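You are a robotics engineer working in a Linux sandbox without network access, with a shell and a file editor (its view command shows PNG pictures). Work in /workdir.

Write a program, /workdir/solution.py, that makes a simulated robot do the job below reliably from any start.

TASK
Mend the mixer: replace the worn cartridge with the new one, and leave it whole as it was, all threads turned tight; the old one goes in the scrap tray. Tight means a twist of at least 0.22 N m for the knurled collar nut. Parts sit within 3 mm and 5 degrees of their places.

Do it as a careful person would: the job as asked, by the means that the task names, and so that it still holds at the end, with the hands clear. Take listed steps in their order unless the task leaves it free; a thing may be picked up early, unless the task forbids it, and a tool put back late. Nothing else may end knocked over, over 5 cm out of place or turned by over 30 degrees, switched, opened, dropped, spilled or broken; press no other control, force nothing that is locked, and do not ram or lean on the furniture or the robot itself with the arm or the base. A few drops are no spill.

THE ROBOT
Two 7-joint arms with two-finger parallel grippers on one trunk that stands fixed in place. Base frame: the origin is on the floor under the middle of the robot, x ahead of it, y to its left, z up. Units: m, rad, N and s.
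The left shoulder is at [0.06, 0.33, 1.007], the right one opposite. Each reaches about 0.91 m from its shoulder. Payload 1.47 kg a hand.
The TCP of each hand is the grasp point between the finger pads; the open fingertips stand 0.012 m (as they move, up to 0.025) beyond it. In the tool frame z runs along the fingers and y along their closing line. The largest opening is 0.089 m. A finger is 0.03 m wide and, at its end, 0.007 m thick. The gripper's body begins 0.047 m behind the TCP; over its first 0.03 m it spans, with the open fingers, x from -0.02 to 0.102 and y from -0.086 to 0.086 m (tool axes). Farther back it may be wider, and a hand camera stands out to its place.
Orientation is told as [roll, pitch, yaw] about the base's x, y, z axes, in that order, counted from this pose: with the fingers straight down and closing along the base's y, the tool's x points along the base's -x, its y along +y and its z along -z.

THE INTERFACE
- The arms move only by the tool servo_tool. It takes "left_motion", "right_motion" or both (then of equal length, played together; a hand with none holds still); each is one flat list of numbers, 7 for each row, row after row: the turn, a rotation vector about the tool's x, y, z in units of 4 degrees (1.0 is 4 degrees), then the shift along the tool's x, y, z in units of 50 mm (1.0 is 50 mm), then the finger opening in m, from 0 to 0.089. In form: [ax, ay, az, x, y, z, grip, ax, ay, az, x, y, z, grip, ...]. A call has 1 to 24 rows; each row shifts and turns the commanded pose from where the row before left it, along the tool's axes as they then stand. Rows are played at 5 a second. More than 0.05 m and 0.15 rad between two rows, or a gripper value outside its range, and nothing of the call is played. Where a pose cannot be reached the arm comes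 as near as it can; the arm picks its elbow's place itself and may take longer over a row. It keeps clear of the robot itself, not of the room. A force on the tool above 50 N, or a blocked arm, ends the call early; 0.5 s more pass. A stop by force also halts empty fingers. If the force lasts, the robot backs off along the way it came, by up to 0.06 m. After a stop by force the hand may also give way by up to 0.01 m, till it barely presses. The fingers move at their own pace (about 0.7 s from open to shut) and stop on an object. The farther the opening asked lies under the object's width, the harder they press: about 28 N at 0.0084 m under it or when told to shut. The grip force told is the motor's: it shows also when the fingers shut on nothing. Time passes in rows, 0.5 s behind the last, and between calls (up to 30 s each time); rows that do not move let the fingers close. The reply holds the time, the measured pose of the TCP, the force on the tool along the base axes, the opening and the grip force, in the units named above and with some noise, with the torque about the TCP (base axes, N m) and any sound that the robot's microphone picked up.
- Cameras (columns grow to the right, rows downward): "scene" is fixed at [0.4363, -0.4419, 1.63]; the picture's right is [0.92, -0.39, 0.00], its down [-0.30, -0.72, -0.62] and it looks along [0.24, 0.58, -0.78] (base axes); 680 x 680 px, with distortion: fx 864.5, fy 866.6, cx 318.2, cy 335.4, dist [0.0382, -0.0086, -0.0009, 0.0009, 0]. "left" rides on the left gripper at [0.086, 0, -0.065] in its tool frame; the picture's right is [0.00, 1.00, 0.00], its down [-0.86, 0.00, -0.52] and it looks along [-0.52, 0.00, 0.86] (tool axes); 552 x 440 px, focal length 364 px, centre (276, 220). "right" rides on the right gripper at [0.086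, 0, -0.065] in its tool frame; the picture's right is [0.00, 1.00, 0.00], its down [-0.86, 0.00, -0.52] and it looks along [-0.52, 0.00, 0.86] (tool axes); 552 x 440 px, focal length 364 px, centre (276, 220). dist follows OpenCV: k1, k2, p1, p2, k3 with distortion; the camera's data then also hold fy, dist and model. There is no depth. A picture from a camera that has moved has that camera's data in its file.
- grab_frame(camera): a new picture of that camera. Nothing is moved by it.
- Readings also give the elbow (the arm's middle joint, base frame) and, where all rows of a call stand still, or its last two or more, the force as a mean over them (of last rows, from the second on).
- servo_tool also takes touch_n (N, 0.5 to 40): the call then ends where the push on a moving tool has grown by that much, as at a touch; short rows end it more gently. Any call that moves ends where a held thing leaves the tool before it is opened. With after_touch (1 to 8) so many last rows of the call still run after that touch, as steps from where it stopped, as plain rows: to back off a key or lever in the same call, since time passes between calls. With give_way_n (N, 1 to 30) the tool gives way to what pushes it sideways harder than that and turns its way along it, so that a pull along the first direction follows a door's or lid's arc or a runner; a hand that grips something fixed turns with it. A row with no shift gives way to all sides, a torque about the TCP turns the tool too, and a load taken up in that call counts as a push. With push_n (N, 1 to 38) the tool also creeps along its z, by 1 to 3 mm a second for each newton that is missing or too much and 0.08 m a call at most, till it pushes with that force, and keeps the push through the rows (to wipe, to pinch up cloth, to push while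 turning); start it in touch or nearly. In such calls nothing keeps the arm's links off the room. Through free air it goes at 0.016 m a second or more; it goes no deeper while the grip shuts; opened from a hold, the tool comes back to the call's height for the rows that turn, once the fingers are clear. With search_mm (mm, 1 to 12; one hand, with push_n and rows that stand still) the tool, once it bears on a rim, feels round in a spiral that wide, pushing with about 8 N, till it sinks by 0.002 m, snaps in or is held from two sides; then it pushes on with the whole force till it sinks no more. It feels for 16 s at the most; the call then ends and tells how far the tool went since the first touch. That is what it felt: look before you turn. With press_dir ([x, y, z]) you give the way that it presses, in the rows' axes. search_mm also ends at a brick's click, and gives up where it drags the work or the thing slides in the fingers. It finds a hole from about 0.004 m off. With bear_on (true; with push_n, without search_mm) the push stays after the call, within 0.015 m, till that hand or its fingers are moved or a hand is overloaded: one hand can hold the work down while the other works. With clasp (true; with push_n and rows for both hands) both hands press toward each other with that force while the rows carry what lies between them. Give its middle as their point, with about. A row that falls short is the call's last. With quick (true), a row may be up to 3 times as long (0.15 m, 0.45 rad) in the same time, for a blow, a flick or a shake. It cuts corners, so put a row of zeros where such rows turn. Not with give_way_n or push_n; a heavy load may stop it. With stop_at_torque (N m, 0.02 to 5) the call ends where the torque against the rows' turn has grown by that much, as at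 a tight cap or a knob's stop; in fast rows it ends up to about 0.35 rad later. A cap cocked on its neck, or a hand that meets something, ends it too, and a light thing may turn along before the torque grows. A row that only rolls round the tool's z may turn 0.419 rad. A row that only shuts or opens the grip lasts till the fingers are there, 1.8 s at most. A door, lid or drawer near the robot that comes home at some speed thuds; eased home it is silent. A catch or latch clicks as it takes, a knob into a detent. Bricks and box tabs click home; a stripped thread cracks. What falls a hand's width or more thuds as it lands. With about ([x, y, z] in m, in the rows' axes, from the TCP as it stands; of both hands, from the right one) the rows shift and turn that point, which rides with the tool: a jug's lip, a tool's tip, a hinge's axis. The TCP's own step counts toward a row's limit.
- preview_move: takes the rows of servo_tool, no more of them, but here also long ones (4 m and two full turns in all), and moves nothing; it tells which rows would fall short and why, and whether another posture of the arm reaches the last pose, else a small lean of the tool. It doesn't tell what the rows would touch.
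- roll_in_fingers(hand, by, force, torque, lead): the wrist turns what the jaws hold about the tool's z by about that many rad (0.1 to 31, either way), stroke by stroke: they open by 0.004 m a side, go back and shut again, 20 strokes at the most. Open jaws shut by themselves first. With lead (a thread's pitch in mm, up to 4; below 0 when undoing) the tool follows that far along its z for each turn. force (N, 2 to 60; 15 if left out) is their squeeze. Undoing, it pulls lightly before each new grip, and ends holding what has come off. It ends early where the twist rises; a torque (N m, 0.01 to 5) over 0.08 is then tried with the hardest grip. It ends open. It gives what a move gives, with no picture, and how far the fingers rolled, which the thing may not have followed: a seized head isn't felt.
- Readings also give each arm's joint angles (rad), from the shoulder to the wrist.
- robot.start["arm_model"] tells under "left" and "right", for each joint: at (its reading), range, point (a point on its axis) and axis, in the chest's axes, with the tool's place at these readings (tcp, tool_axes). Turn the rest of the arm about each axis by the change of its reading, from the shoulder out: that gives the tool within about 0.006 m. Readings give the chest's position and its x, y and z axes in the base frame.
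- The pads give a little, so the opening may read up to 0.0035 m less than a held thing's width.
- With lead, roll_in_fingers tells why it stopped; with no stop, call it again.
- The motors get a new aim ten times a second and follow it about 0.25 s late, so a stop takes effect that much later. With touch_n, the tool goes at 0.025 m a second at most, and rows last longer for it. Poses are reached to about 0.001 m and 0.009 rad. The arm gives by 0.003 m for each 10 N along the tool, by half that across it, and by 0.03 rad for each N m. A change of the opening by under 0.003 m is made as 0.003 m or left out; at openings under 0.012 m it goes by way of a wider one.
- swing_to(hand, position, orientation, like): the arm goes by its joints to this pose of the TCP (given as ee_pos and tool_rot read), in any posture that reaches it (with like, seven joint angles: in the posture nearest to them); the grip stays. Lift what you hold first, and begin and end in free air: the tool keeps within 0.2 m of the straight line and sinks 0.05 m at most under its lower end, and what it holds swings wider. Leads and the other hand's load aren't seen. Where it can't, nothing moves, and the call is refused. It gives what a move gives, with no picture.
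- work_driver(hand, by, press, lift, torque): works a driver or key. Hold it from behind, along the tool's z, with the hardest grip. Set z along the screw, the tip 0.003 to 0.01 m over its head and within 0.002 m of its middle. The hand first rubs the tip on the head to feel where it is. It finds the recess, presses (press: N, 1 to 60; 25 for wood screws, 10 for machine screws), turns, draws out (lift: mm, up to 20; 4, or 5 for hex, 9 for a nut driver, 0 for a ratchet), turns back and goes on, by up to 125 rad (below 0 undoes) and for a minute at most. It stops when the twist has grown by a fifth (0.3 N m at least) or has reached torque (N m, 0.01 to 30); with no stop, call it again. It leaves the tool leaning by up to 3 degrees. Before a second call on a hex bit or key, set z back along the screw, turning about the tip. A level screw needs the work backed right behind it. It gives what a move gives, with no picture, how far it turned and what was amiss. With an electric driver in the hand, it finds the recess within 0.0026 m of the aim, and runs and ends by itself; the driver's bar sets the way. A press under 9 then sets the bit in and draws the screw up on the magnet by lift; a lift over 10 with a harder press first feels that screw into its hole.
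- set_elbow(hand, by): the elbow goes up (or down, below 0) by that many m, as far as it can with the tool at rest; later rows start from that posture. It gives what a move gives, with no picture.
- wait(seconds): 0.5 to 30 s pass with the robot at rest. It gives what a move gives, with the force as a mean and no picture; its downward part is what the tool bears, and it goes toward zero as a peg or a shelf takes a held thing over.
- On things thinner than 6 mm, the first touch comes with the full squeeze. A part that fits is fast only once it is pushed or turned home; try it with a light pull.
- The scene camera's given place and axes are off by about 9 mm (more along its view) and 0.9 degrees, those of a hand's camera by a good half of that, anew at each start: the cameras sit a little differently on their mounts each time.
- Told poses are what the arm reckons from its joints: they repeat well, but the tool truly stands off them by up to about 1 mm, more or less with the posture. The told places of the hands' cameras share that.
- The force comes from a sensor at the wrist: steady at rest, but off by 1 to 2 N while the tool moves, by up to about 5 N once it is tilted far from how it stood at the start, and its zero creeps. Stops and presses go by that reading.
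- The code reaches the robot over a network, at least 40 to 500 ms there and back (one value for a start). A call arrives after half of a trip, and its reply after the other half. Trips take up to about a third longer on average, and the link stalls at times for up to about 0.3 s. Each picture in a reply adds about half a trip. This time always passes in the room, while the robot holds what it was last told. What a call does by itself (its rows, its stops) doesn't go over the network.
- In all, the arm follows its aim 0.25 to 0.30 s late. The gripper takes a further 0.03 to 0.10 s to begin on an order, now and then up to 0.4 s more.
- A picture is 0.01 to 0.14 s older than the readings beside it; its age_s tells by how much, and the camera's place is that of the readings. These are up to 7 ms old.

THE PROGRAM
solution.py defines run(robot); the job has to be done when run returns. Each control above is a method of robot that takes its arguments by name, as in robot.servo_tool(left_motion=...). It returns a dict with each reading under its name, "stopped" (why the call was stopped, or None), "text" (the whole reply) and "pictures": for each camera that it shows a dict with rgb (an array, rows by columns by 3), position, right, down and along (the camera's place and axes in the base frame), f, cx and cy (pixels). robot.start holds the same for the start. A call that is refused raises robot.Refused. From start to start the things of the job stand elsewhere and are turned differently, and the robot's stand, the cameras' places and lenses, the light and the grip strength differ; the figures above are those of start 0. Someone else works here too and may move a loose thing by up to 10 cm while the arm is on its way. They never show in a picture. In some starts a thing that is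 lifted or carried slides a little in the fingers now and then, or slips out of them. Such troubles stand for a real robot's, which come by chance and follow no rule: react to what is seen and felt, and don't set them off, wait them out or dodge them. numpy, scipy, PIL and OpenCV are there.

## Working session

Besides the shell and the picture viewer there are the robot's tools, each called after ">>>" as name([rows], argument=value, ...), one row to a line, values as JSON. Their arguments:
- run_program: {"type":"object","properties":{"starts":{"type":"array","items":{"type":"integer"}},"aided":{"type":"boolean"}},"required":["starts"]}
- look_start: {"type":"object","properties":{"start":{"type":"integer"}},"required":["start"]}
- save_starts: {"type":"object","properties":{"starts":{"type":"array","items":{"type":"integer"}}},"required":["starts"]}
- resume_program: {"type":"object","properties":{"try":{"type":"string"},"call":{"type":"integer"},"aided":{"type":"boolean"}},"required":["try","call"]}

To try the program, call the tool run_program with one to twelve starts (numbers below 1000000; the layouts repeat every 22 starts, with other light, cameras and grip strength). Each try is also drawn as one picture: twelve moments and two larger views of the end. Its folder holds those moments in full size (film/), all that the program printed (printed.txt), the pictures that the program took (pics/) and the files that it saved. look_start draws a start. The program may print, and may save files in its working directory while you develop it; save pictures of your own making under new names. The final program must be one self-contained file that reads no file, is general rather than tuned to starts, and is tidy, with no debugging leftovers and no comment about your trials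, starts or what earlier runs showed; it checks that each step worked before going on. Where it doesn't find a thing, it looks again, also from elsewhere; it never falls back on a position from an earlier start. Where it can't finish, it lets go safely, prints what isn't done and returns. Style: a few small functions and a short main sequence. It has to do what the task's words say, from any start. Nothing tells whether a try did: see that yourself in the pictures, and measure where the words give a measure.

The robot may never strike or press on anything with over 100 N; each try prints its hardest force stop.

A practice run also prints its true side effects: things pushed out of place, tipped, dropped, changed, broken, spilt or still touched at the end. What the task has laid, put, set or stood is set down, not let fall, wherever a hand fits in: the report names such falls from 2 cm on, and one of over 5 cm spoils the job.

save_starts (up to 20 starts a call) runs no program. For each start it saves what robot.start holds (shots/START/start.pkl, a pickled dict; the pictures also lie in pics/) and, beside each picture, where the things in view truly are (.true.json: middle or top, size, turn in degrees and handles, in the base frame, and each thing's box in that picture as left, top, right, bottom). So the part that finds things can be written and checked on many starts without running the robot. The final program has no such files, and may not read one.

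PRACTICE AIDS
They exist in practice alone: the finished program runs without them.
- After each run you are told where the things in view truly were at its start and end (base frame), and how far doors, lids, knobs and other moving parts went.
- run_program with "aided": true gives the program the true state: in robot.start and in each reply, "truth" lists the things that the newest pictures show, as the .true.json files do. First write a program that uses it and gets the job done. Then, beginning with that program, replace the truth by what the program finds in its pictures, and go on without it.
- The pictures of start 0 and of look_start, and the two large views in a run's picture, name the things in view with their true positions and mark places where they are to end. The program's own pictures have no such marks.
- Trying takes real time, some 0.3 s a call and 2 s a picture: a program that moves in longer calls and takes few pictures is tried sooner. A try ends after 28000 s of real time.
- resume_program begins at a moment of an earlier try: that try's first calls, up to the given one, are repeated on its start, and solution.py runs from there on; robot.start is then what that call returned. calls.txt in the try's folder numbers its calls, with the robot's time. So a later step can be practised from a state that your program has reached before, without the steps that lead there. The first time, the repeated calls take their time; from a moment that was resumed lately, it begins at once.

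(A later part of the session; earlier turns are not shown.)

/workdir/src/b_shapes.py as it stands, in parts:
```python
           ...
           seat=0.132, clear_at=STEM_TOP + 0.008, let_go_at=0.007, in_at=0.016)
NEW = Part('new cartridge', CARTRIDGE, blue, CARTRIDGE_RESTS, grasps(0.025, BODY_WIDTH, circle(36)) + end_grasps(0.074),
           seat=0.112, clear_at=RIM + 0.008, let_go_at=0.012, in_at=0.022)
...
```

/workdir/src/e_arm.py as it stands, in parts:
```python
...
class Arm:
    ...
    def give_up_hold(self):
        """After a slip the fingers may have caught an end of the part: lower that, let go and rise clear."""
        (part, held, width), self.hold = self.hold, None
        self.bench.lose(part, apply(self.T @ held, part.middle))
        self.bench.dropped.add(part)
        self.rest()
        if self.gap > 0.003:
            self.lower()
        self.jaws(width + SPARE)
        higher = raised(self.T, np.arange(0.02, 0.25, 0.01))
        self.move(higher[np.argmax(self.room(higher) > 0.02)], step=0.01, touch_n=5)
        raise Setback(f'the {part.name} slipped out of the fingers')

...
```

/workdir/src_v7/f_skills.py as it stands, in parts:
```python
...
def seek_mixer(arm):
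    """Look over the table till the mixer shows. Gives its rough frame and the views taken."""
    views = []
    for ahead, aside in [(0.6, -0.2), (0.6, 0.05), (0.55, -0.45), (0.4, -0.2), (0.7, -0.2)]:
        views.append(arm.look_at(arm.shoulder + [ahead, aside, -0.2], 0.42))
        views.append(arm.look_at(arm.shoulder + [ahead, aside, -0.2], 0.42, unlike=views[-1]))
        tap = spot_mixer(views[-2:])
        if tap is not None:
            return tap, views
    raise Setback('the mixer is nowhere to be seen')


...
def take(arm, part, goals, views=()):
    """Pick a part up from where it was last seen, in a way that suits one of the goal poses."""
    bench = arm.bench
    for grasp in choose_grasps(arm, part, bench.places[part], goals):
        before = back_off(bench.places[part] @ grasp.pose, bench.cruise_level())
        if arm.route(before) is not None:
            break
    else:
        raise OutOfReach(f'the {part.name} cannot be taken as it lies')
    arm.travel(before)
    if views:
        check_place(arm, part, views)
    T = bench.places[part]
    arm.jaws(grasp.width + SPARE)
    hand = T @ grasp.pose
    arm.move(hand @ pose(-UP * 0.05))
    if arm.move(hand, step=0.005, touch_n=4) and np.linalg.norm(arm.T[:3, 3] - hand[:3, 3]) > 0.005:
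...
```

```bash
cd /workdir; for s in 314 316; do echo "== $s"; grep "DROP\|!!\|~\|locate\|take\[\|release\[" runs/059_start$s/log.txt | grep -v "heard" | sed 's/the //; s/ out of the fingers//; s/ true / /; s/err.*y\(-\?[0-9]*\) t\([0-9]*\) sup.*/t\2/; s/cpu.*//; s/locate//; s/cartridge//; s/cannot be taken as it lies/NOGRASP/; s/is nowhere to be seen/NOWHERE/; s/ roll.*//' | cut -c1-80 | awk '/DROP/{p=1} p' | tail -26 | tr '\n' ';' | cut -c1-1700; echo; done
```

```text
== 314
116 !! lever slipped;148 [12] lever [0.641, 0.138, 0.812] y-81 t0 t1;286 DROP ('collar nut', False) [0.67 0.15 0.94];294 !! collar nut slipped;396 [27] collar [0.666, 0.144, 0.836] y-163 t180 t130;444 [32] scrap  [0.755, -0.162, 0.766] y-90 t0 t2;466 take[32] r p[0.6774 0.0698 0.9779] lean22;484 release[33] r p[ 0.7419 -0.161   0.8666] lean22;494 [35] worn c [0.756, -0.162, 0.793] y-90 t0 t1;519 [37] new ca [0.574, 0.312, 0.757] y79 t90 t90;549 take[38] l p[0.5703 0.314  0.7914] lean9;574 release[41] l p[0.6353 0.0395 0.9029] lean88;921 [78] collar [0.666, 0.143, 0.836] y-162 t180 t57;1130 [102] collar [0.666, 0.143, 0.836] y-162 t180 t162;1130 !! collar nut NOGRASP;1143 !! collar nut NOGRASP;1216 [111] collar [0.666, 0.143, 0.836] y-162 t180 t35;1416 [135] collar [0.666, 0.143, 0.836] y-162 t180 t159;1423 !! collar nut is no longer where it was;1472 [142] collar [0.666, 0.143, 0.836] y-162 t180 t157;1480 !! collar nut is no longer where it was;1549 [151] collar [0.666, 0.143, 0.836] y-162 t180 t155;1574 take[152] r p[0.6556 0.1467 0.8521] lean34;1595 release[155] r p[ 0.5639 -0.0419  0.8049] lean30;1602 !! collar nut NOGRASP;1604 !! not done: tightening collar nut, refitting the lever;

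== 316
124 DROP ('lever', False) [0.67 0.28 0.9 ];135 !! lever slipped;151 [11] lever [0.627, 0.352, 0.766] y90 t178 t177;324 DROP ('collar nut', False) [0.66 0.27 0.9 ];335 !! collar nut slipped;345 [14] collar [0.668, 0.254, 0.802] y125 t0 t1;392 [19] scrap  [0.755, -0.062, 0.766] y-90 t0 t0;420 take[19] r p[0.6744 0.1706 0.9794] lean45;446 release[20] r p[ 0.7404 -0.084   0.8611] lean45;457 [22] worn c [0.754, -0.061, 0.793] y-30 t0 t0;491 [24] new ca [0.576, 0.38, 0.757] y-79 t90 t90;520 [26] new ca [0.576, 0.38, 0.757] y-79 t90 t90;520 !! new  NOGRASP;534 !! new  NOGRASP;544 [28] new ca [0.576, 0.38, 0.757] y-79 t90 t90;573 [30] new ca [0.576, 0.38, 0.757] y-79 t90 t90;573 !! new  NOGRASP;586 !! new  NOGRASP;589 !! not done: fitting new , tightening the collar nut, refitting the lever;
```

```bash
cd /workdir && ls && ls dev src && wc -l src/* && cat dev/build
```

```text
dev
pics
runs
shots
solution.py
src
src_v1
src_v2
src_v3
src_v4
src_v5
src_v6
src_v7
start0
dev:
build
d2.py
data.py
drop.py
drop2.py
drop3.py
drops
e1.py
e10.py
e11.py
e12.py
e13.py
e14.py
e2.py
e3.py
e4.py
e5.py
e6.py
e7.py
e8.py
e9.py
ed.py
ev.py
final_v1.py
hook.py
i1.py
i2.py
i3.py
i4.py
i5.py
i6.py
lg
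lib.py
lib2.py
log.py
measure.py
mkset.py
mont.py
nut.py
nuts
p1.py
p2.py
pics.py
q1.py
q10.py
q11.py
q2.py
q3.py
q4.py
q5.py
q6.py
q7.py
q8.py
q9.py
res250066.py
resume.py
s1.py
s2.py
s3.py
s4.py
v1.py
v2.py
v3.py
v4.py
v5.py
v6.py
v7.py
v8.py
v9.py
vis.py
window.py
x1.py
x2.py
x3.py

src:
a_geometry.py
b_shapes.py
c_vision.py
d_scene.py
e_arm.py
f_skills.py
g_job.py
  154 src/a_geometry.py
  205 src/b_shapes.py
  237 src/c_vision.py
  188 src/d_scene.py
  252 src/e_arm.py
  409 src/f_skills.py
  373 src/g_job.py
 1818 total
#!/bin/bash
cd /workdir; cat src/[a-g]_*.py > solution.py; [ "$1" != final ] && cat dev/hook.py $1 >> solution.py; python3 -c "import ast;ast.parse(open('solution.py').read())"; wc -l solution.py
```

```bash
cd /workdir && cat src/g_*.py
```

```text
# ---------------------------------------------------------------- the job

STROKE = 5.0  # how far the wrist turns the nut with one grip
STROKE_RISE = PITCH * STROKE / (2 * np.pi)
PULL = 0.005  # how far the nut is drawn up to try whether it is off its thread
RESTART_TURN = 0.36  # how much further round a nut that has caught is started anew
SNUG_TORQUE, FINAL_TORQUE = 0.17, 0.38


def over_axis(arm, z, roll):
    """The upright hand pose on the mixer's axis, at a height over the table and with this roll of the wrist."""
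    return pose(apply(arm.bench.tap, UP * z), hand_axes(bearing(arm.bench.tap[:3, 3] - arm.shoulder) - roll))


def reach_round(arm, tips, width, roll):
    """Bring the open fingers down round the mixer's column, so that shut their tips are at the height tips."""
    hand = over_axis(arm, tips + tip_reach(width), roll)
    arm.travel(over_axis(arm, STEM_TOP + 0.048, roll))
    arm.jaws(width + SPARE)
    arm.settle(pose([*hand[:2, 3], arm.T[2, 3]], hand[:3, :3]))
    if arm.move(hand, step=0.005, touch_n=4) and arm.T[2, 3] > hand[2, 3] + 0.004:
        leave_column(arm)
        raise Setback('the fingers met something on the mixer')


def leave_column(arm):
    """Rise straight up till the fingers are clear of the mixer."""
    arm.move(raised(arm.T, arm.bench.tap[2, 3] + LEVER_TOP + 0.045 - arm.T[2, 3]), step=0.02)


def grip_nut(arm, above, roll):
    """Turn the open hand to this roll and take hold of the nut anew. The grip also shows where the axis is."""
    arm.jaws(NUT_WIDTH + SPARE)
    hand = over_axis(arm, NUT.seat + above + 0.003 + tip_reach(NUT_WIDTH), roll)
    if abs(roll - posture(arm.shoulder, arm.T)[1]) > 0.1:
        arm.spin(roll - posture(arm.shoulder, arm.T)[1])
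    arm.settle(hand)
    close_on(arm, NUT_WIDTH)
    across = arm.T[:3, 1] * [1, 1, 0]
    arm.bench.tap = pose(0.5 * across * ((arm.T - hand)[:3, 3] @ across)) @ arm.bench.tap


def comes_off(arm):
    """Try the gripped thing with a light pull."""
    arm.rest()
    start, before = arm.T, arm.force[2]
    held_back = arm.move(raised(start, PULL), step=0.001, touch_n=4)
    if not held_back:
        arm.rest()
    return not held_back and arm.T[2, 3] - start[2, 3] > PULL / 2 and arm.force[2] > before - 3 and arm.force[2] > -8


def run_off(arm):
    """Turn the nut back till a light pull lifts it off its thread. Gives the angle that this took."""
    above = float(np.clip(arm.bench.above_seat(NUT), 0, 0.007))
    for strokes in range(1, 13):
        grip_nut(arm, above, STROKE / 2)
        arm.spin(-STROKE, advance=-STROKE_RISE)
        above = min(above + STROKE_RISE, 0.008)
        arm.bench.places[NUT] = arm.bench.seat(NUT, above=above)
        if above > 0.005 and comes_off(arm):
            return strokes * STROKE
    arm.jaws(NUT_WIDTH + SPARE)
    leave_column(arm)
    raise Setback('the collar nut does not come off')


def unscrew(arm):
    """Take the nut off its thread; the hand ends up holding it clear of the stem."""
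    bench = arm.bench
    above = float(np.clip(bench.above_seat(NUT), 0, 0.007))
    reach_round(arm, NUT.seat + above + 0.003, NUT_WIDTH, STROKE / 2 - np.pi / 2)
    grip_nut(arm, above, STROKE / 2 - np.pi / 2)
    run_off(arm)
    T = raised(bench.places.pop(NUT), PULL)
    arm.hold = Hold(NUT, inverse(arm.T) @ T, NUT_WIDTH)
    lift(arm, NUT.clear_at - NUT.seat - bench.above_seat(NUT, T))


def twist_home(arm):
    """Turn the gripped nut on in small steps till it resists with the final torque. False if it never does."""
    for _ in range(45):
        arm.spin(0.02 if arm.torque[2] < 0.25 else 0.01)
        if arm.torque[2] > FINAL_TORQUE:
            return True
    return False


def run_on(arm):
    """Turn the nut down its thread and on to the final torque. False if it never gets there."""
    for strokes in range(12):
        grip_nut(arm, 0.001, -STROKE / 2)
        is_near = arm.bench.above_seat(NUT) - strokes * STROKE_RISE < 0.004
        if arm.spin(STROKE, step=0.1 if is_near else 0.25, push_n=4, stop_at_torque=SNUG_TORQUE):
            grip_nut(arm, 0.001, min(posture(arm.shoulder, arm.T)[1], STROKE / 2 - 1.6))
            if twist_home(arm):
                arm.bench.places[NUT] = arm.bench.seat(NUT)
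                return True
    return False


def is_seated(arm):
    """Ease the nut back a little and home again. On its seat it drags; if it has only caught, it runs free."""
    arm.spin(-0.17, step=0.02)
    drag = []
    for _ in range(3):
        arm.spin(-0.008)
        drag.append(-arm.torque[2])
    return np.mean(drag) > 0.08 and twist_home(arm)


def screw_on(arm):
    """Screw the nut on till it is tight; if it catches, start it anew a little further round. True if it ends tight."""
    reach_round(arm, NUT.seat + 0.004, NUT_WIDTH, -STROKE / 2 + np.pi / 2)
    grip_nut(arm, 0.001, -STROKE / 2 + np.pi / 2)
    is_tight = False
    for _ in range(5):
        is_home = run_on(arm)
        is_tight = is_home and is_seated(arm)
        if is_tight or not is_home:
            break
        arm.spin(run_off(arm) % (np.pi / 3) + RESTART_TURN, step=0.2)
        arm.move(raised(arm.T, -PULL - 0.002), step=0.001, touch_n=3)
    arm.jaws(NUT_WIDTH + SPARE)
    leave_column(arm)
    return is_tight


def key_in(arm):
    """Turn the cartridge in the bore till its pins drop into their holes, then set its stem square to the mixer."""
    bench = arm.bench
    reach_round(arm, NEW.seat + 0.046, NECK_WIDTH, -2.0)
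    close_on(arm, NECK_WIDTH)
    stopped = arm.spin(4.0, step=0.06, push_n=4, stop_at_torque=0.12)
    arm.jaws(0.04)
    square = bearing(bench.tap[:3, 3] - arm.shoulder) - bearing(bench.tap[:3, 0]) + np.arange(-4, 5) * np.pi / 2
    roll = min(square, key=lambda roll: abs(roll - np.clip(arm.roll, -1.5, 1.5)))
    hand = over_axis(arm, NEW.seat + 0.06 + tip_reach(0), roll)
    arm.move(raised(arm.T, hand[2, 3] - arm.T[2, 3]))
    arm.spin(roll - posture(arm.shoulder, arm.T)[1] + 1e-3)
    arm.settle(hand)
    try:
        if not stopped:
            raise Setback('the pins of the new cartridge find no holes')
        close_on(arm, STEM_WIDTH)
        arm.jaws(0.03)
    finally:
        leave_column(arm)
    bench.places[NEW] = bench.seat(NEW)


def touch_top(arm, expected, gap):
    """Set the fingertips, this far apart, down on the column. Gives how much higher than expected they meet it."""
    roll = np.clip(posture(arm.shoulder, arm.T)[1], -2.5, 2.5)
    if np.linalg.norm((arm.T - arm.bench.tap)[:2, 3]) > 0.004 or tilt(arm.T) < np.pi - 0.05:
        arm.travel(over_axis(arm, LEVER_TOP + 0.06, roll))
    over = over_axis(arm, expected + tip_reach(gap) + 0.016, roll)
    arm.move(over, step=0.015)
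    arm.jaws(gap)
    arm.settle(over)
    arm.move(raised(over, -0.028), step=0.002, touch_n=3)
    return arm.T[2, 3] - over[2, 3] + 0.016


def gauge_height(arm):
    """Correct the mixer's height, and the camera's with it, by a touch on the lever."""
    bench = arm.bench
    error = touch_top(arm, LEVER_TOP, 0.016)
    leave_column(arm)
    if abs(error) > 0.008:
        raise Setback('the lever is not where it was seen')
    bench.tap, bench.places = raised(bench.tap, error), {part: raised(T, error) for part, T in bench.places.items()}
    arm.mount[4:] -= error * CAMERA_ALONG[::2]
    for view in bench.views:
        view.remount(arm.mount)


def press_home(arm):
    """Press on the lever's hub from above till it snaps onto the stem."""
    touch_top(arm, LEVER_TOP, 0.016)
    for push in (25, 36):
        if not lever_is_fast(arm):
            arm.rest(10, push_n=push)
    leave_column(arm)
    if not lever_is_fast(arm):
        raise Setback('the lever does not snap home')


def sits_too_high(arm, expected, gap, margin):
    """Feel whether the top of the column stands more than margin over the expected height."""
    higher = touch_top(arm, expected, gap)
    leave_column(arm)
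    if higher < -0.004:
        raise Setback('a part is missing on the mixer')
    return higher > margin


def lever_is_fast(arm):
    """Whether the lever's catch was last heard to snap in, rather than to pop out."""
    return arm.heard.rfind('snap') > arm.heard.rfind('pop')


@contextlib.contextmanager
def helped(arm, part):
    """If a part turns out to lie beyond this arm's reach, have the other arm bring it nearer for the next try."""
    try:
        yield
    except OutOfReach:
        arm.withdraw()
        attempt(hand_over, arm.partner, part, tries=3)
        attempt(clear_away, arm.partner)
        raise


def take_off(left, part):
    """Take the lever or the nut off the mixer and park it."""
    bench = left.bench
    lay_aside(left)
    with contextlib.suppress(OutOfReach):
        views = find(left, part)
    if not bench.on_axis(part):
        return
    if part is NUT and bench.above_seat(NUT) < NUT.in_at:
        unscrew(left)
    else:
        take(left, part, parking(left, part, part.rests[:1]), views)
    set_down(left, parking(left, part, part.rests[:1]))


def calibrate_right(right):
    """Learn how the right camera is mounted, from views of the mixer that overlap with the known ones."""
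    tap = right.bench.tap
    views = [right.look_at(apply(tap, [0, -0.05, 0.05]), 0.3)]
    for y, far in (-0.1, 0.2), (0, 0.25):
        views.append(right.look_at(apply(tap, [0.03, y, 0.05]), far, unlike=views[-1]))
    right.mount = calibrate(views, right.bench.views)


def in_tray(bench):
    x, y, z = apply(inverse(bench.places[TRAY]) @ bench.places[WORN], WORN.middle)
    return max(abs(x), abs(y)) < 0.04 and z < 0.046


def tray_places(bench):
    """The poses in which the worn cartridge may stand or lie in the middle of the tray."""
    floor = pose(apply(bench.places[TRAY], UP * 0.004))
    return spun(WORN, [floor @ yawed(angle) @ rest[0] for rest in WORN.rests[:2] for angle in circle(24)])


def scrap_worn(right):
    """Draw the worn cartridge out and stand or lay it in the tray."""
    bench = right.bench
    lay_aside(right)
    locate(right, TRAY)
    with helped(right, WORN):
        views = find(right, WORN)
        if in_tray(bench) and not choose_grasps(right, WORN, bench.places[WORN], tray_places(bench), most=1):
            return
        fetch(right, WORN, tray_places(bench), views)
    hover(right, tray_places(bench), 0.05)
    bench.places[TRAY], support = bench.refit(TRAY, bench.places[TRAY], [right.look()])
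    if support < LIKELY:
        locate(right, TRAY)
    set_down(right, tray_places(bench))
    views = locate(right, WORN)
    if not in_tray(bench) or max(bench.refit(TRAY, bench.places[TRAY], [view])[1] for view in views) < LIKELY:
        raise Setback('the worn cartridge is not in the tray')


def check_bore(left):
    """Feel for a cartridge's stem, to make sure that the mixer is empty."""
    is_empty = touch_top(left, STEM_TOP, 0.0) < -0.008
    leave_column(left)
    if not is_empty:
        raise Setback('there is still a cartridge in the mixer')


def is_on(bench, part):
    """Whether the part was last seen sitting straight on the mixer."""
    T = inverse(bench.tap) @ bench.places[part]
    is_straight = tilt(T) < 0.11 and (part is not LEVER or abs(bearing(T[:3, 0])) < 0.06)
    return bench.on_axis(part) and bench.above_seat(part) < part.in_at and is_straight


def put_on(left, part):
    """Fetch a part and set it on the mixer, unless it is there already."""
    lay_aside(left)
    with helped(left, part):
        views = locate(left, part)
        if is_on(left.bench, part):
            return
        if part is LEVER and tilt(left.bench.places[part]) > 0.7:
            views = right_lever(left, views)
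        fetch(left, part, seats(left.bench, part), views)
    insert(left)


def fit_new(left):
    put_on(left, NEW)
    key_in(left)
    if sits_too_high(left, STEM_TOP, 0.0, 0.002):
        raise Setback('the new cartridge does not sit down')


def fit_nut(left):
    put_on(left, NUT)
    if not screw_on(left) or sits_too_high(left, NUT_TOP, 0.031, 0.003):
        unscrew(left)
        raise Setback('the collar nut did not run true on its thread and was taken off again')


def check_lever(left):
    locate(left, LEVER)
    if not is_on(left.bench, LEVER):
        raise Setback('the lever does not sit as it did')


def fit_lever(left):
    put_on(left, LEVER)
    check_lever(left)
    press_home(left)
    check_lever(left)


def attempt(step, *arguments, tries=10):
    """Try a step till it works; a vain search counts as three tries. False if it never does."""
    while tries > 0:
        try:
            step(*arguments)
            return True
        except Setback as setback:
            print(setback)
            tries -= 3 if isinstance(setback, OutOfReach) else 1
    return False


def clear_away(arm):
    """Set down whatever the hand still holds, and draw the arm back."""
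    lay_aside(arm)
    arm.withdraw()


def work_through(steps, bench):
    """Do the steps in order, as far as they can be done. Gives the names of those that are left."""
    undone, can_go_on = [], True
    for name, step, *arguments in steps:
        if not (can_go_on and attempt(step, *arguments)):
            undone.append(name)
            can_go_on = can_go_on and step is scrap_worn and not bench.on_axis(WORN)
    return undone


def run(robot):
    bench = Bench(free_above=robot.start['chest position'][2])
    left, right = Arm(robot, 'left', bench), Arm(robot, 'right', bench)
    left.partner, right.partner = right, left
    undone = work_through([('bringing the right arm up', right.unfold),
                           ('bringing the left arm up', left.unfold),
                           ('finding the mixer', survey, left),
                           ('gauging its height', gauge_height, left),
                           ('taking the lever off', take_off, left, LEVER),
                           ('unscrewing the collar nut', take_off, left, NUT),
                           ('drawing the left arm back', clear_away, left),
                           ('looking with the right hand', calibrate_right, right),
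                           ('scrapping the worn cartridge', scrap_worn, right),
                           ('drawing the right arm back', clear_away, right),
                           ('making sure that the mixer is empty', check_bore, left),
                           ('fitting the new cartridge', fit_new, left),
                           ('tightening the collar nut', fit_nut, left),
                           ('refitting the lever', fit_lever, left)], bench)
    undone += [f'drawing the {arm.side} arm clear' for arm in (left, right) if not attempt(clear_away, arm)]
    print('not done: ' + ', '.join(undone) if undone else 'the mixer is mended')
```

```bash
cd /workdir && cat src/f_*.py
```

```text
# ---------------------------------------------------------------- finding things

WHOLE = [*MIXER[:2], MIXER[3], BOARD[0], barrel(0.0253, NUT.seat, NUT.seat + 0.0195, rims=LOW_RIM),
         barrel(0.024, LEVER.seat, LEVER.seat + 0.032, rims=NO_RIM),
         barrel(0.024, LEVER.seat + 0.032, LEVER.seat + 0.0355, 0.0212, TOP_RIM)]


def spot_mixer(views):
    """The mixer's rough frame from two views, by its granite slab and its outline, or None."""
    found = []
    for pixels in itertools.product(*(blobs(view.speckled(), 2) for view in views)):
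        slab, miss = meeting_point(views, pixels)
        if miss < 0.03:
            depths = (-0.02, 0, 0.02, 0.045)
            guesses = [pose(slab - UP * depth) @ yawed(angle) for angle in circle(90) for depth in depths]
            for view in views:
                _, T = max((match([WHOLE], T, view, 50) for T in guesses), key=lambda entry: entry[0])
                for reach in (16, 8):
                    T = fit(WHOLE, T, [view], ([0.02, 0.02, 0.05], 0.02), reach)
                found.append((agreement(WHOLE, T, view), pose(T[:3, 3]) @ yawed(bearing(T[:3, 0]))))
    support, T = max(found, key=lambda entry: entry[0], default=(0, None))
    return T if support > SEEN else None


def seek_mixer(arm):
    """Look over the table till the mixer shows. Gives its rough frame and the views taken."""
    views = []
    for ahead, aside in [(0.6, -0.2), (0.6, 0.05), (0.55, -0.45), (0.4, -0.2), (0.7, -0.2)]:
        views.append(arm.look_at(arm.shoulder + [ahead, aside, -0.2], 0.42))
        views.append(arm.look_at(arm.shoulder + [ahead, aside, -0.2], 0.42, unlike=views[-1]))
        tap = spot_mixer(views[-2:])
        if tap is not None:
            return tap, views
    raise Setback('the mixer is nowhere to be seen')


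def look_round(arm):
    """Pictures of the mixer: three from its sides and four from right above it."""
    tap = arm.bench.tap
    nut, out = apply(tap, UP * (NUT.seat + 0.012)), bearing(tap[:3, 3] - arm.shoulder)
    hands = [facing(nut, out + heading, lean, 0.25) for heading, lean in [(-2.3, -0.55), (-0.9, 0.35), (0.9, 0.35)]]
    over = nut + turn(UP * out) @ [-0.015, 0, 0.1]
    hands += [pose(over, hand_axes(out + heading)) for heading in (2.36, 0.79, -0.79, -2.36)]
    views = []
    for hand in hands:
        arm.travel(hand)
        views.append(arm.look())
    return views[:3], views[3:]


def survey(arm):
    """Find the mixer, learn how the arm's camera is mounted, and measure where the mixer stands."""
    bench = arm.bench
    bench.tap, far = seek_mixer(arm)
    bench.places = {part: bench.seat(part) for part in (LEVER, NUT)}
    sides, tops = look_round(arm)
    bench.views, wide, T = far + sides + tops, far[-2:] + sides, bench.tap
    arm.mount = calibrate(bench.views)
    for reach in (30, 16, 8):
        T = fit(WHOLE, T, wide + tops, ([1e-4, 1e-4, 0.05], 0.02), reach)
    T = fit(WHOLE[4:] + [SLAB], T, tops, ([1e-4, 1e-4, 0.01], [0.002, 0.002, 1e-4]), 4)
    if np.median([agreement(WHOLE, T, view) for view in wide + tops]) < SEEN:
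        bench.tap = None
        raise Setback('the mixer could not be measured')
    bench.tap = T
    lever, _ = bench.refit(LEVER, bench.seat(LEVER), sides + tops, 4)
    bench.places = {LEVER: lever, NUT: bench.seat(NUT), WORN: bench.seat(WORN)}
    for part in (NEW, TRAY):
        sightings = [bench.refit(part, T, [view]) for view in wide for T in bench.candidates(part, view)[:1]]
        if sightings:
            bench.places[part] = max(sightings, key=lambda entry: entry[1])[0]


def sweep(bench, part):
    """Points to look at for a part: where it was last, then ever farther round it."""
    if part in bench.places:
        last = apply(bench.places[part], part.middle)
    else:
        last = bench.lost.get(part, apply(bench.tap, [-0.05, 0.2, 0.03]))
    points = [apply(bench.tap, [x, y, 0.03]) for x in (-0.1, 0.07) for y in np.arange(-0.4, 0.6, 0.16)]
    return [last, last] + sorted(points, key=lambda point: np.linalg.norm(point - last))


def sighting(arm, part, first):
    """Look from further sides at what a first view suggests. Gives the best pose's support, that pose and the views."""
    bench, views = arm.bench, [first]
    guesses, T, support = bench.candidates(part, first), None, 0
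    while guesses and support < SEEN and len(views) < 4:
        views.append(arm.look_at(apply(guesses[0], part.middle), 0.22, unlike=views[-1]))
        fits = bench.ranked(part, guesses, views)
        if fits[0][1] < SURE:
            fits = bench.ranked(part, [T for T, _ in fits[:2]] + bench.candidates(part, views[-1]), views)
        guesses, (T, support) = [T for T, support in fits[:3] if support > FAINT], fits[0]
    return support, T, views


def locate(arm, part):
    """Find a part in pictures from different sides, searching the bench if need be. Gives those views."""
    bench, first, best = arm.bench, None, (FAINT, None, None)
    for point in sweep(bench, part):
        try:
            first = arm.look_at(point, 0.27, unlike=first)
            best = max(best, sighting(arm, part, first), key=lambda entry: entry[0])
        except Setback:
            if arm.hold:
                raise
        if best[0] > LIKELY:
            break
    bench.dropped.discard(part)
    _, T, views = best
    if T is None:
        bench.lose(part, sweep(bench, part)[0])
        raise OutOfReach(f'the {part.name} is nowhere to be seen')
    bench.note(part, T)
    return views


def check_place(arm, part, views):
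    """Take one more picture to make sure that a part still lies where the views showed it."""
    bench, view = arm.bench, arm.look()
    expected = min(0.4 * bench.refit(part, bench.places[part], views, 4)[1], LIKELY)
    T, _ = bench.refit(part, bench.places[part], [*views, view], 6)
    if agreement(part.shape, T, view, bench.blockers(part)) < expected:
        raise Setback(f'the {part.name} is no longer where it was')
    bench.places[part] = T


def find(arm, part):
    """Locate a part, unless it still sits on the mixer untouched."""
    if part in arm.bench.untouched:
        arm.bench.untouched.remove(part)
        return ()
    return locate(arm, part)


def inspect(arm):
    """See how the held part sits in the fingers now. Gives its pose in the base frame."""
    part, held, width = arm.hold
    if width == STEM_WIDTH:  # held by its stem, a cartridge is hidden by the fingers
        return arm.T @ held
    view, others, R = arm.look(), arm.bench.blockers(), arm.T[:3, :3]
    down, pivot = unit(-UP + R[:, 1] * R[2, 1]), arm.T @ pose(UP * (tip_reach(width) - 0.008))
    spread = ([0.01, 0.15, 0.01] if part is not LEVER else [0.05, 0.15, 0.1], [0.004, 0.001, 0.004], R)
    best, support = arm.T @ held, 0.0
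    for swings in ([0], [-0.2, 0.2], [-0.4, 0.4, -0.7, 0.7]):
        for swing, slide in itertools.product(swings, np.arange(0, 0.016, 0.003)):
            guess = pose(down * slide) @ pivot @ pose(R=turn(Y * swing)) @ inverse(pivot) @ arm.T @ held
            T = fit(part.shape, guess, [view], spread, 10, others)
            score = agreement(part.shape, T, view, others, 0.25) - slide - 0.2 * tilt(inverse(arm.T @ held) @ T)
            if score > support:
                best, support = T, score
        if support > SURE:
            break
    if support > LIKELY:
        arm.hold = Hold(part, inverse(arm.T) @ best, width)
    return arm.T @ arm.hold.pose


# ---------------------------------------------------------------- taking and putting

def placings(arm, hold, goals):
    """Hand poses that bring a part held like this to the goal poses, and their costs."""
    part, held, width = hold
    hands = np.array(goals) @ inverse(held)
    cost = np.full(len(hands), np.inf)
    ease = np.minimum(arm.ease(hands), arm.ease(raised(hands, 0.055)))
    fine = ease > 0
    if fine.any():
        balls = np.split(hand_balls(width + SPARE), [TIPS])
        tips, room = (arm.bench.clearance(hands[fine], some, part) for some in balls)
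        lean = np.arccos(np.clip(-hands[fine, 2, 2], -1, 1))
        strain = 0.5 * lean + 30 * (0.025 - room).clip(0) + 2 * (0.25 - ease[fine]).clip(0)
        cost[fine] = np.where((room > 0.006) & (tips > 0.0005), strain, np.inf)
    return hands, cost


def back_off(hand, level):
    """The pose back along the fingers from which a grasp is approached."""
    rise = level - apply(hand, UP * tip_reach(0))[2]
    return hand @ pose(-UP * np.clip(rise / max(-hand[2, 2], 0.3), 0.06, 0.11))


def choose_grasps(arm, part, T, goals, most=5):
    """The grasps, best first, with which the arm can take a part that lies at T and bring it to a goal."""
    bench = arm.bench
    grasps = [g for g in part.grasps if T[2] @ g.pose[:, 2] < -0.35 and abs(T[2] @ g.pose[:, 1]) < 0.5]
    if not grasps or not goals:
        return []
    hands = T @ np.array([grasp.pose for grasp in grasps])
    befores = np.array([back_off(hand, bench.cruise_level()) for hand in hands])
    balls = np.array([np.r_[hand_balls(grasp.width + SPARE), hand_balls(grasp.width)[:TIPS]] for grasp in grasps])
    ease = np.min([arm.ease(poses) for poses in (hands, befores, raised(hands, 0.045))], axis=0)
    usable = (ease > 0) & (bench.clearance(hands, balls, without=part) > 0.001)
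    costs = ([grasp.cost for grasp in grasps] + np.arccos(np.clip(-hands[:, 2, 2], -1, 1)) + 2 * np.abs(hands[:, 2, 1])
             + 2 * (0.25 - ease).clip(0) + 0.03 * np.abs(posture(arm.shoulder, hands)[1] - arm.roll)
             + sum(np.exp(-np.abs(hands - hand).max(axis=(1, 2)) / 0.25) for hand in arm.failed_grasps))
    ranked = []
    for i in [i for i in np.argsort(costs) if usable[i]]:
        if len(ranked) >= most and (most == 1 or costs[i] > ranked[most - 1][0] - 0.3):
            break
        cost = costs[i] + placings(arm, Hold(part, inverse(grasps[i].pose), grasps[i].width), goals)[1].min()
        approach = glide(befores[i], hands[i], count=5)
        room = bench.clearance(approach, balls[i], without=part).min() if np.isfinite(cost) else 0
        if room > 0.001:
            ranked = sorted(ranked + [(cost + 30 * max(0.012 - room, 0), grasps[i])], key=lambda entry: entry[0])
    return [grasp for _, grasp in ranked[:most]]


def close_on(arm, width):
    """Shut the fingers on a thing and let the hand give way to it. Gives the shift that this took."""
    arm.rest()
    unloaded, before = arm.force, arm.T[:3, 3]
    arm.jaws(0)
    if not width - 0.004 < arm.gap < width + 0.005:
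        found = arm.gap
        arm.jaws(width + SPARE)
        raise Setback(f'the fingers closed to {found * 1000:.0f} mm instead of {width * 1000:.0f} mm')
    for _ in range(3):
        arm.rest()
        push = arm.T[:3, 1] * ((arm.force - unloaded) @ arm.T[:3, 1])
        if np.linalg.norm(push) < 2:
            break
        arm.move(pose(push * 0.00022) @ arm.T)
    return arm.T[:3, 3] - before


def take(arm, part, goals, views=()):
    """Pick a part up from where it was last seen, in a way that suits one of the goal poses."""
    bench = arm.bench
    for grasp in choose_grasps(arm, part, bench.places[part], goals):
        before = back_off(bench.places[part] @ grasp.pose, bench.cruise_level())
        if arm.route(before) is not None:
            break
    else:
        raise OutOfReach(f'the {part.name} cannot be taken as it lies')
    arm.travel(before)
    if views:
        check_place(arm, part, views)
    T = bench.places[part]
    arm.jaws(grasp.width + SPARE)
    hand = T @ grasp.pose
    arm.move(hand @ pose(-UP * 0.05))
    if arm.move(hand, step=0.005, touch_n=4) and np.linalg.norm(arm.T[:3, 3] - hand[:3, 3]) > 0.005:
        arm.failed_grasps.append(hand)
        arm.move(before)
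        raise Setback(f'the fingers met something on their way to the {part.name}')
    arm.settle(pose(arm.T[:3, 2] * ((arm.T[:3, 3] - hand[:3, 3]) @ arm.T[:3, 2])) @ hand)
    try:
        close_on(arm, grasp.width)
    except Setback:
        arm.move(before)
        raise
    rise = part.clear_at + bench.tap[2, 3] - T[2, 3] if bench.on_axis(part) else 0
    held = inverse(arm.T) @ T
    del bench.places[part]
    arm.hold = Hold(part, pose(-Y * apply(held, apply(grasp.pose, UP * 0.015))[1]) @ held, grasp.width)
    lift(arm, max(rise, 0.02))


def lift(arm, rise):
    """Lift what the hand holds. A short first tug undoes a snap fit, but cannot carry the mixer off."""
    start, part, unloaded = arm.T, arm.hold.part, arm.force[2]
    arm.move(raised(start, 0.007), step=0.001)
    arm.rest()
    is_loose = arm.force[2] > min(unloaded, 0) - 6
    if is_loose and any(not arm.move(raised(start, rise), step=0.004, touch_n=pull) for pull in (7, 11)):
        return
    arm.move(start, step=0.002, touch_n=25)
    release(arm)
    raise Setback(f'the {part.name} does not lift off')


def release(arm):
    """Open the fingers and draw the hand back along them."""
    part, held, width = arm.hold
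    arm.hold = None
    arm.bench.places[part] = arm.T @ held
    arm.jaws(width + SPARE)
    top = (apply(held, part.corners)[:, 2]).min()
    arm.move(arm.T @ pose(-UP * np.clip(tip_reach(width) - top + 0.012, 0.03, 0.065)), step=0.015)


def hover(arm, goals, above):
    """Carry the held part to just over the best of the goal poses, and set it straight there. Gives that goal."""
    inspect(arm)
    hands, costs = placings(arm, arm.hold, goals)
    costs += 0.05 * np.abs(posture(arm.shoulder, hands)[1] - arm.roll)
    for i in [i for i in np.argsort(costs) if np.isfinite(costs[i])][:6]:
        if arm.route(raised(hands[i], above + 0.012)) is not None:
            break
    else:
        raise Setback(f'the {arm.hold.part.name} cannot be brought to its place as it is held')
    arm.travel(raised(hands[i], above + 0.012))
    over = raised(goals[i], above)
    for _ in range(3):
        T = inspect(arm)
        if arm.move(over @ inverse(arm.hold.pose), step=0.005, touch_n=6):
            arm.move(raised(arm.T, 0.02))
            raise Setback(f'the {arm.hold.part.name} met something over its place')
        arm.settle(over @ inverse(arm.hold.pose))
        if np.linalg.norm((T - over)[:2, 3]) < 0.003 and tilt(inverse(T) @ over) < 0.06:
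            break
    return goals[i]


def set_down(arm, goals):
    """Put the held part down gently at one of the goal poses."""
    part = arm.hold.part
    goal = hover(arm, goals, 0.03)
    over = arm.T
    touched = arm.move(raised(over, -0.042), step=0.003, touch_n=2.5)
    if not touched or (inspect(arm) - goal)[2, 3] > 0.015:
        arm.move(over)
        arm.bench.taken.append(goal[:3, 3])
        raise Setback(f'the {part.name} does not come to rest there')
    release(arm)


def parking(arm, part, rests):
    """Poses in which a part may wait on a free piece of the table, beside the board."""
    bench = arm.bench
    spots = apply(bench.tap, [[x, y * arm.sign, 0] for y in (0.36, 0.41, 0.46) for x in (-0.06, -0.01, 0.04)])
    others = bench.loose(part) + [(NUT.shape, pose(spot)) for spot in bench.taken]
    room = distance(others, spots + UP * 0.01).clip(0, 0.09)
    hands = np.array([pose(spot + UP * 0.06, hand_axes(0)) for spot in spots])
    reach = posture(arm.shoulder, hands)[0].clip(None, 0.15)
    spot = spots[np.argmax(room + 0.3 * reach - 0.0003 * np.arange(len(spots)))]
    return [pose(spot) @ yawed(angle) @ rest[0] for rest in rests for angle in circle(24)]


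def spun(part, poses):
    """These poses and all that differ from them only by a turn of a round part about its axis."""
    return [T @ yawed(spin) for T in poses for spin in (part.spins if abs(T[2, 2]) < 0.9 else [0])]


def next_stop(arm, part, goals):
    """The goals if the part can be brought there as it lies; else the poses on the table that lead on to them."""
    for _ in range(4):
        if choose_grasps(arm, part, arm.bench.places[part], goals, most=1):
            return goals
        stops = parking(arm, part, part.rests)[::2]
        goals = spun(part, [T for T in stops if choose_grasps(arm, part, T, goals, most=1)])
    raise OutOfReach(f'the {part.name} cannot be taken as it lies')


def fetch(arm, part, goals, views):
    """Pick up a part that was just located. If it lies awkwardly for the goals, lay it down other ways first."""
    for _ in range(5):
        stops = next_stop(arm, part, goals)
        take(arm, part, stops, views)
        if stops is goals:
            return
        set_down(arm, stops)
        views = locate(arm, part)
    raise Setback(f'the {part.name} does not stay as it is laid')


def lay_aside(arm):
    """Free the hand: park what it holds, upright if it can, or failing that lower it where it is."""
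    for kinds in (1, None):
        with contextlib.suppress(Setback):
            if arm.hold:
                part = arm.hold.part
                set_down(arm, spun(part, parking(arm, part, part.rests[:kinds])))
    if arm.hold:
        arm.lower()
        release(arm)


def right_lever(arm, views):
    """Right a lever that has tipped over: set down leaning, it settles on its foot. Gives new views of it."""
    leaning = parking(arm, LEVER, [[LEVER.resting(turn(X * lean))] for lean in (-0.5, 0.5)])
    fetch(arm, LEVER, leaning, views)
    set_down(arm, leaning)
    return locate(arm, LEVER)


def hand_over(arm, part):
    """Lay a part in front of the board, where both arms reach."""
    tap = arm.bench.tap
    spots = [pose(apply(tap, [-0.115, y - tap[1, 3], 0])) for y in (0.0, -0.08, 0.08)]
    spot = max(spots, key=lambda T: distance(arm.bench.loose(part), T[None, :3, 3]).clip(0, 0.08)[0])
    goals = [spot @ yawed(angle) @ rest[0] for rest in part.rests for angle in circle(12)]
    goals = spun(part, [T for T in goals if np.ptp(apply(T, part.corners)[:, 0]) < 0.085])
    lay_aside(arm)
    fetch(arm, part, goals, locate(arm, part))
    set_down(arm, goals)


def seats(bench, part):
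    """The poses on the mixer at which the fingers can let a part go."""
    return [bench.seat(part, spin, part.let_go_at) for spin in part.spins]


def insert(arm):
    """Lower the held part onto the mixer's axis till it is in, feeling for the way if it meets a rim, and let go."""
    bench, part = arm.bench, arm.hold.part
    above = part.clear_at - part.seat - part.let_go_at
    hover(arm, seats(bench, part), above)
    arm.move(raised(arm.T, -above - part.let_go_at - 0.004), step=0.003, touch_n=4)
    for limit in (part.let_go_at + 0.0035, part.in_at):
        if bench.above_seat(part, inspect(arm)) < limit:
            return release(arm)
        arm.rest(push_n=8, search_mm=5, press_dir=(-arm.T[2, :3]).tolist())
    if bench.above_seat(part, inspect(arm)) < part.in_at:
        return release(arm)
    lift(arm, above)
    raise Setback(f'the {part.name} does not go in')
```

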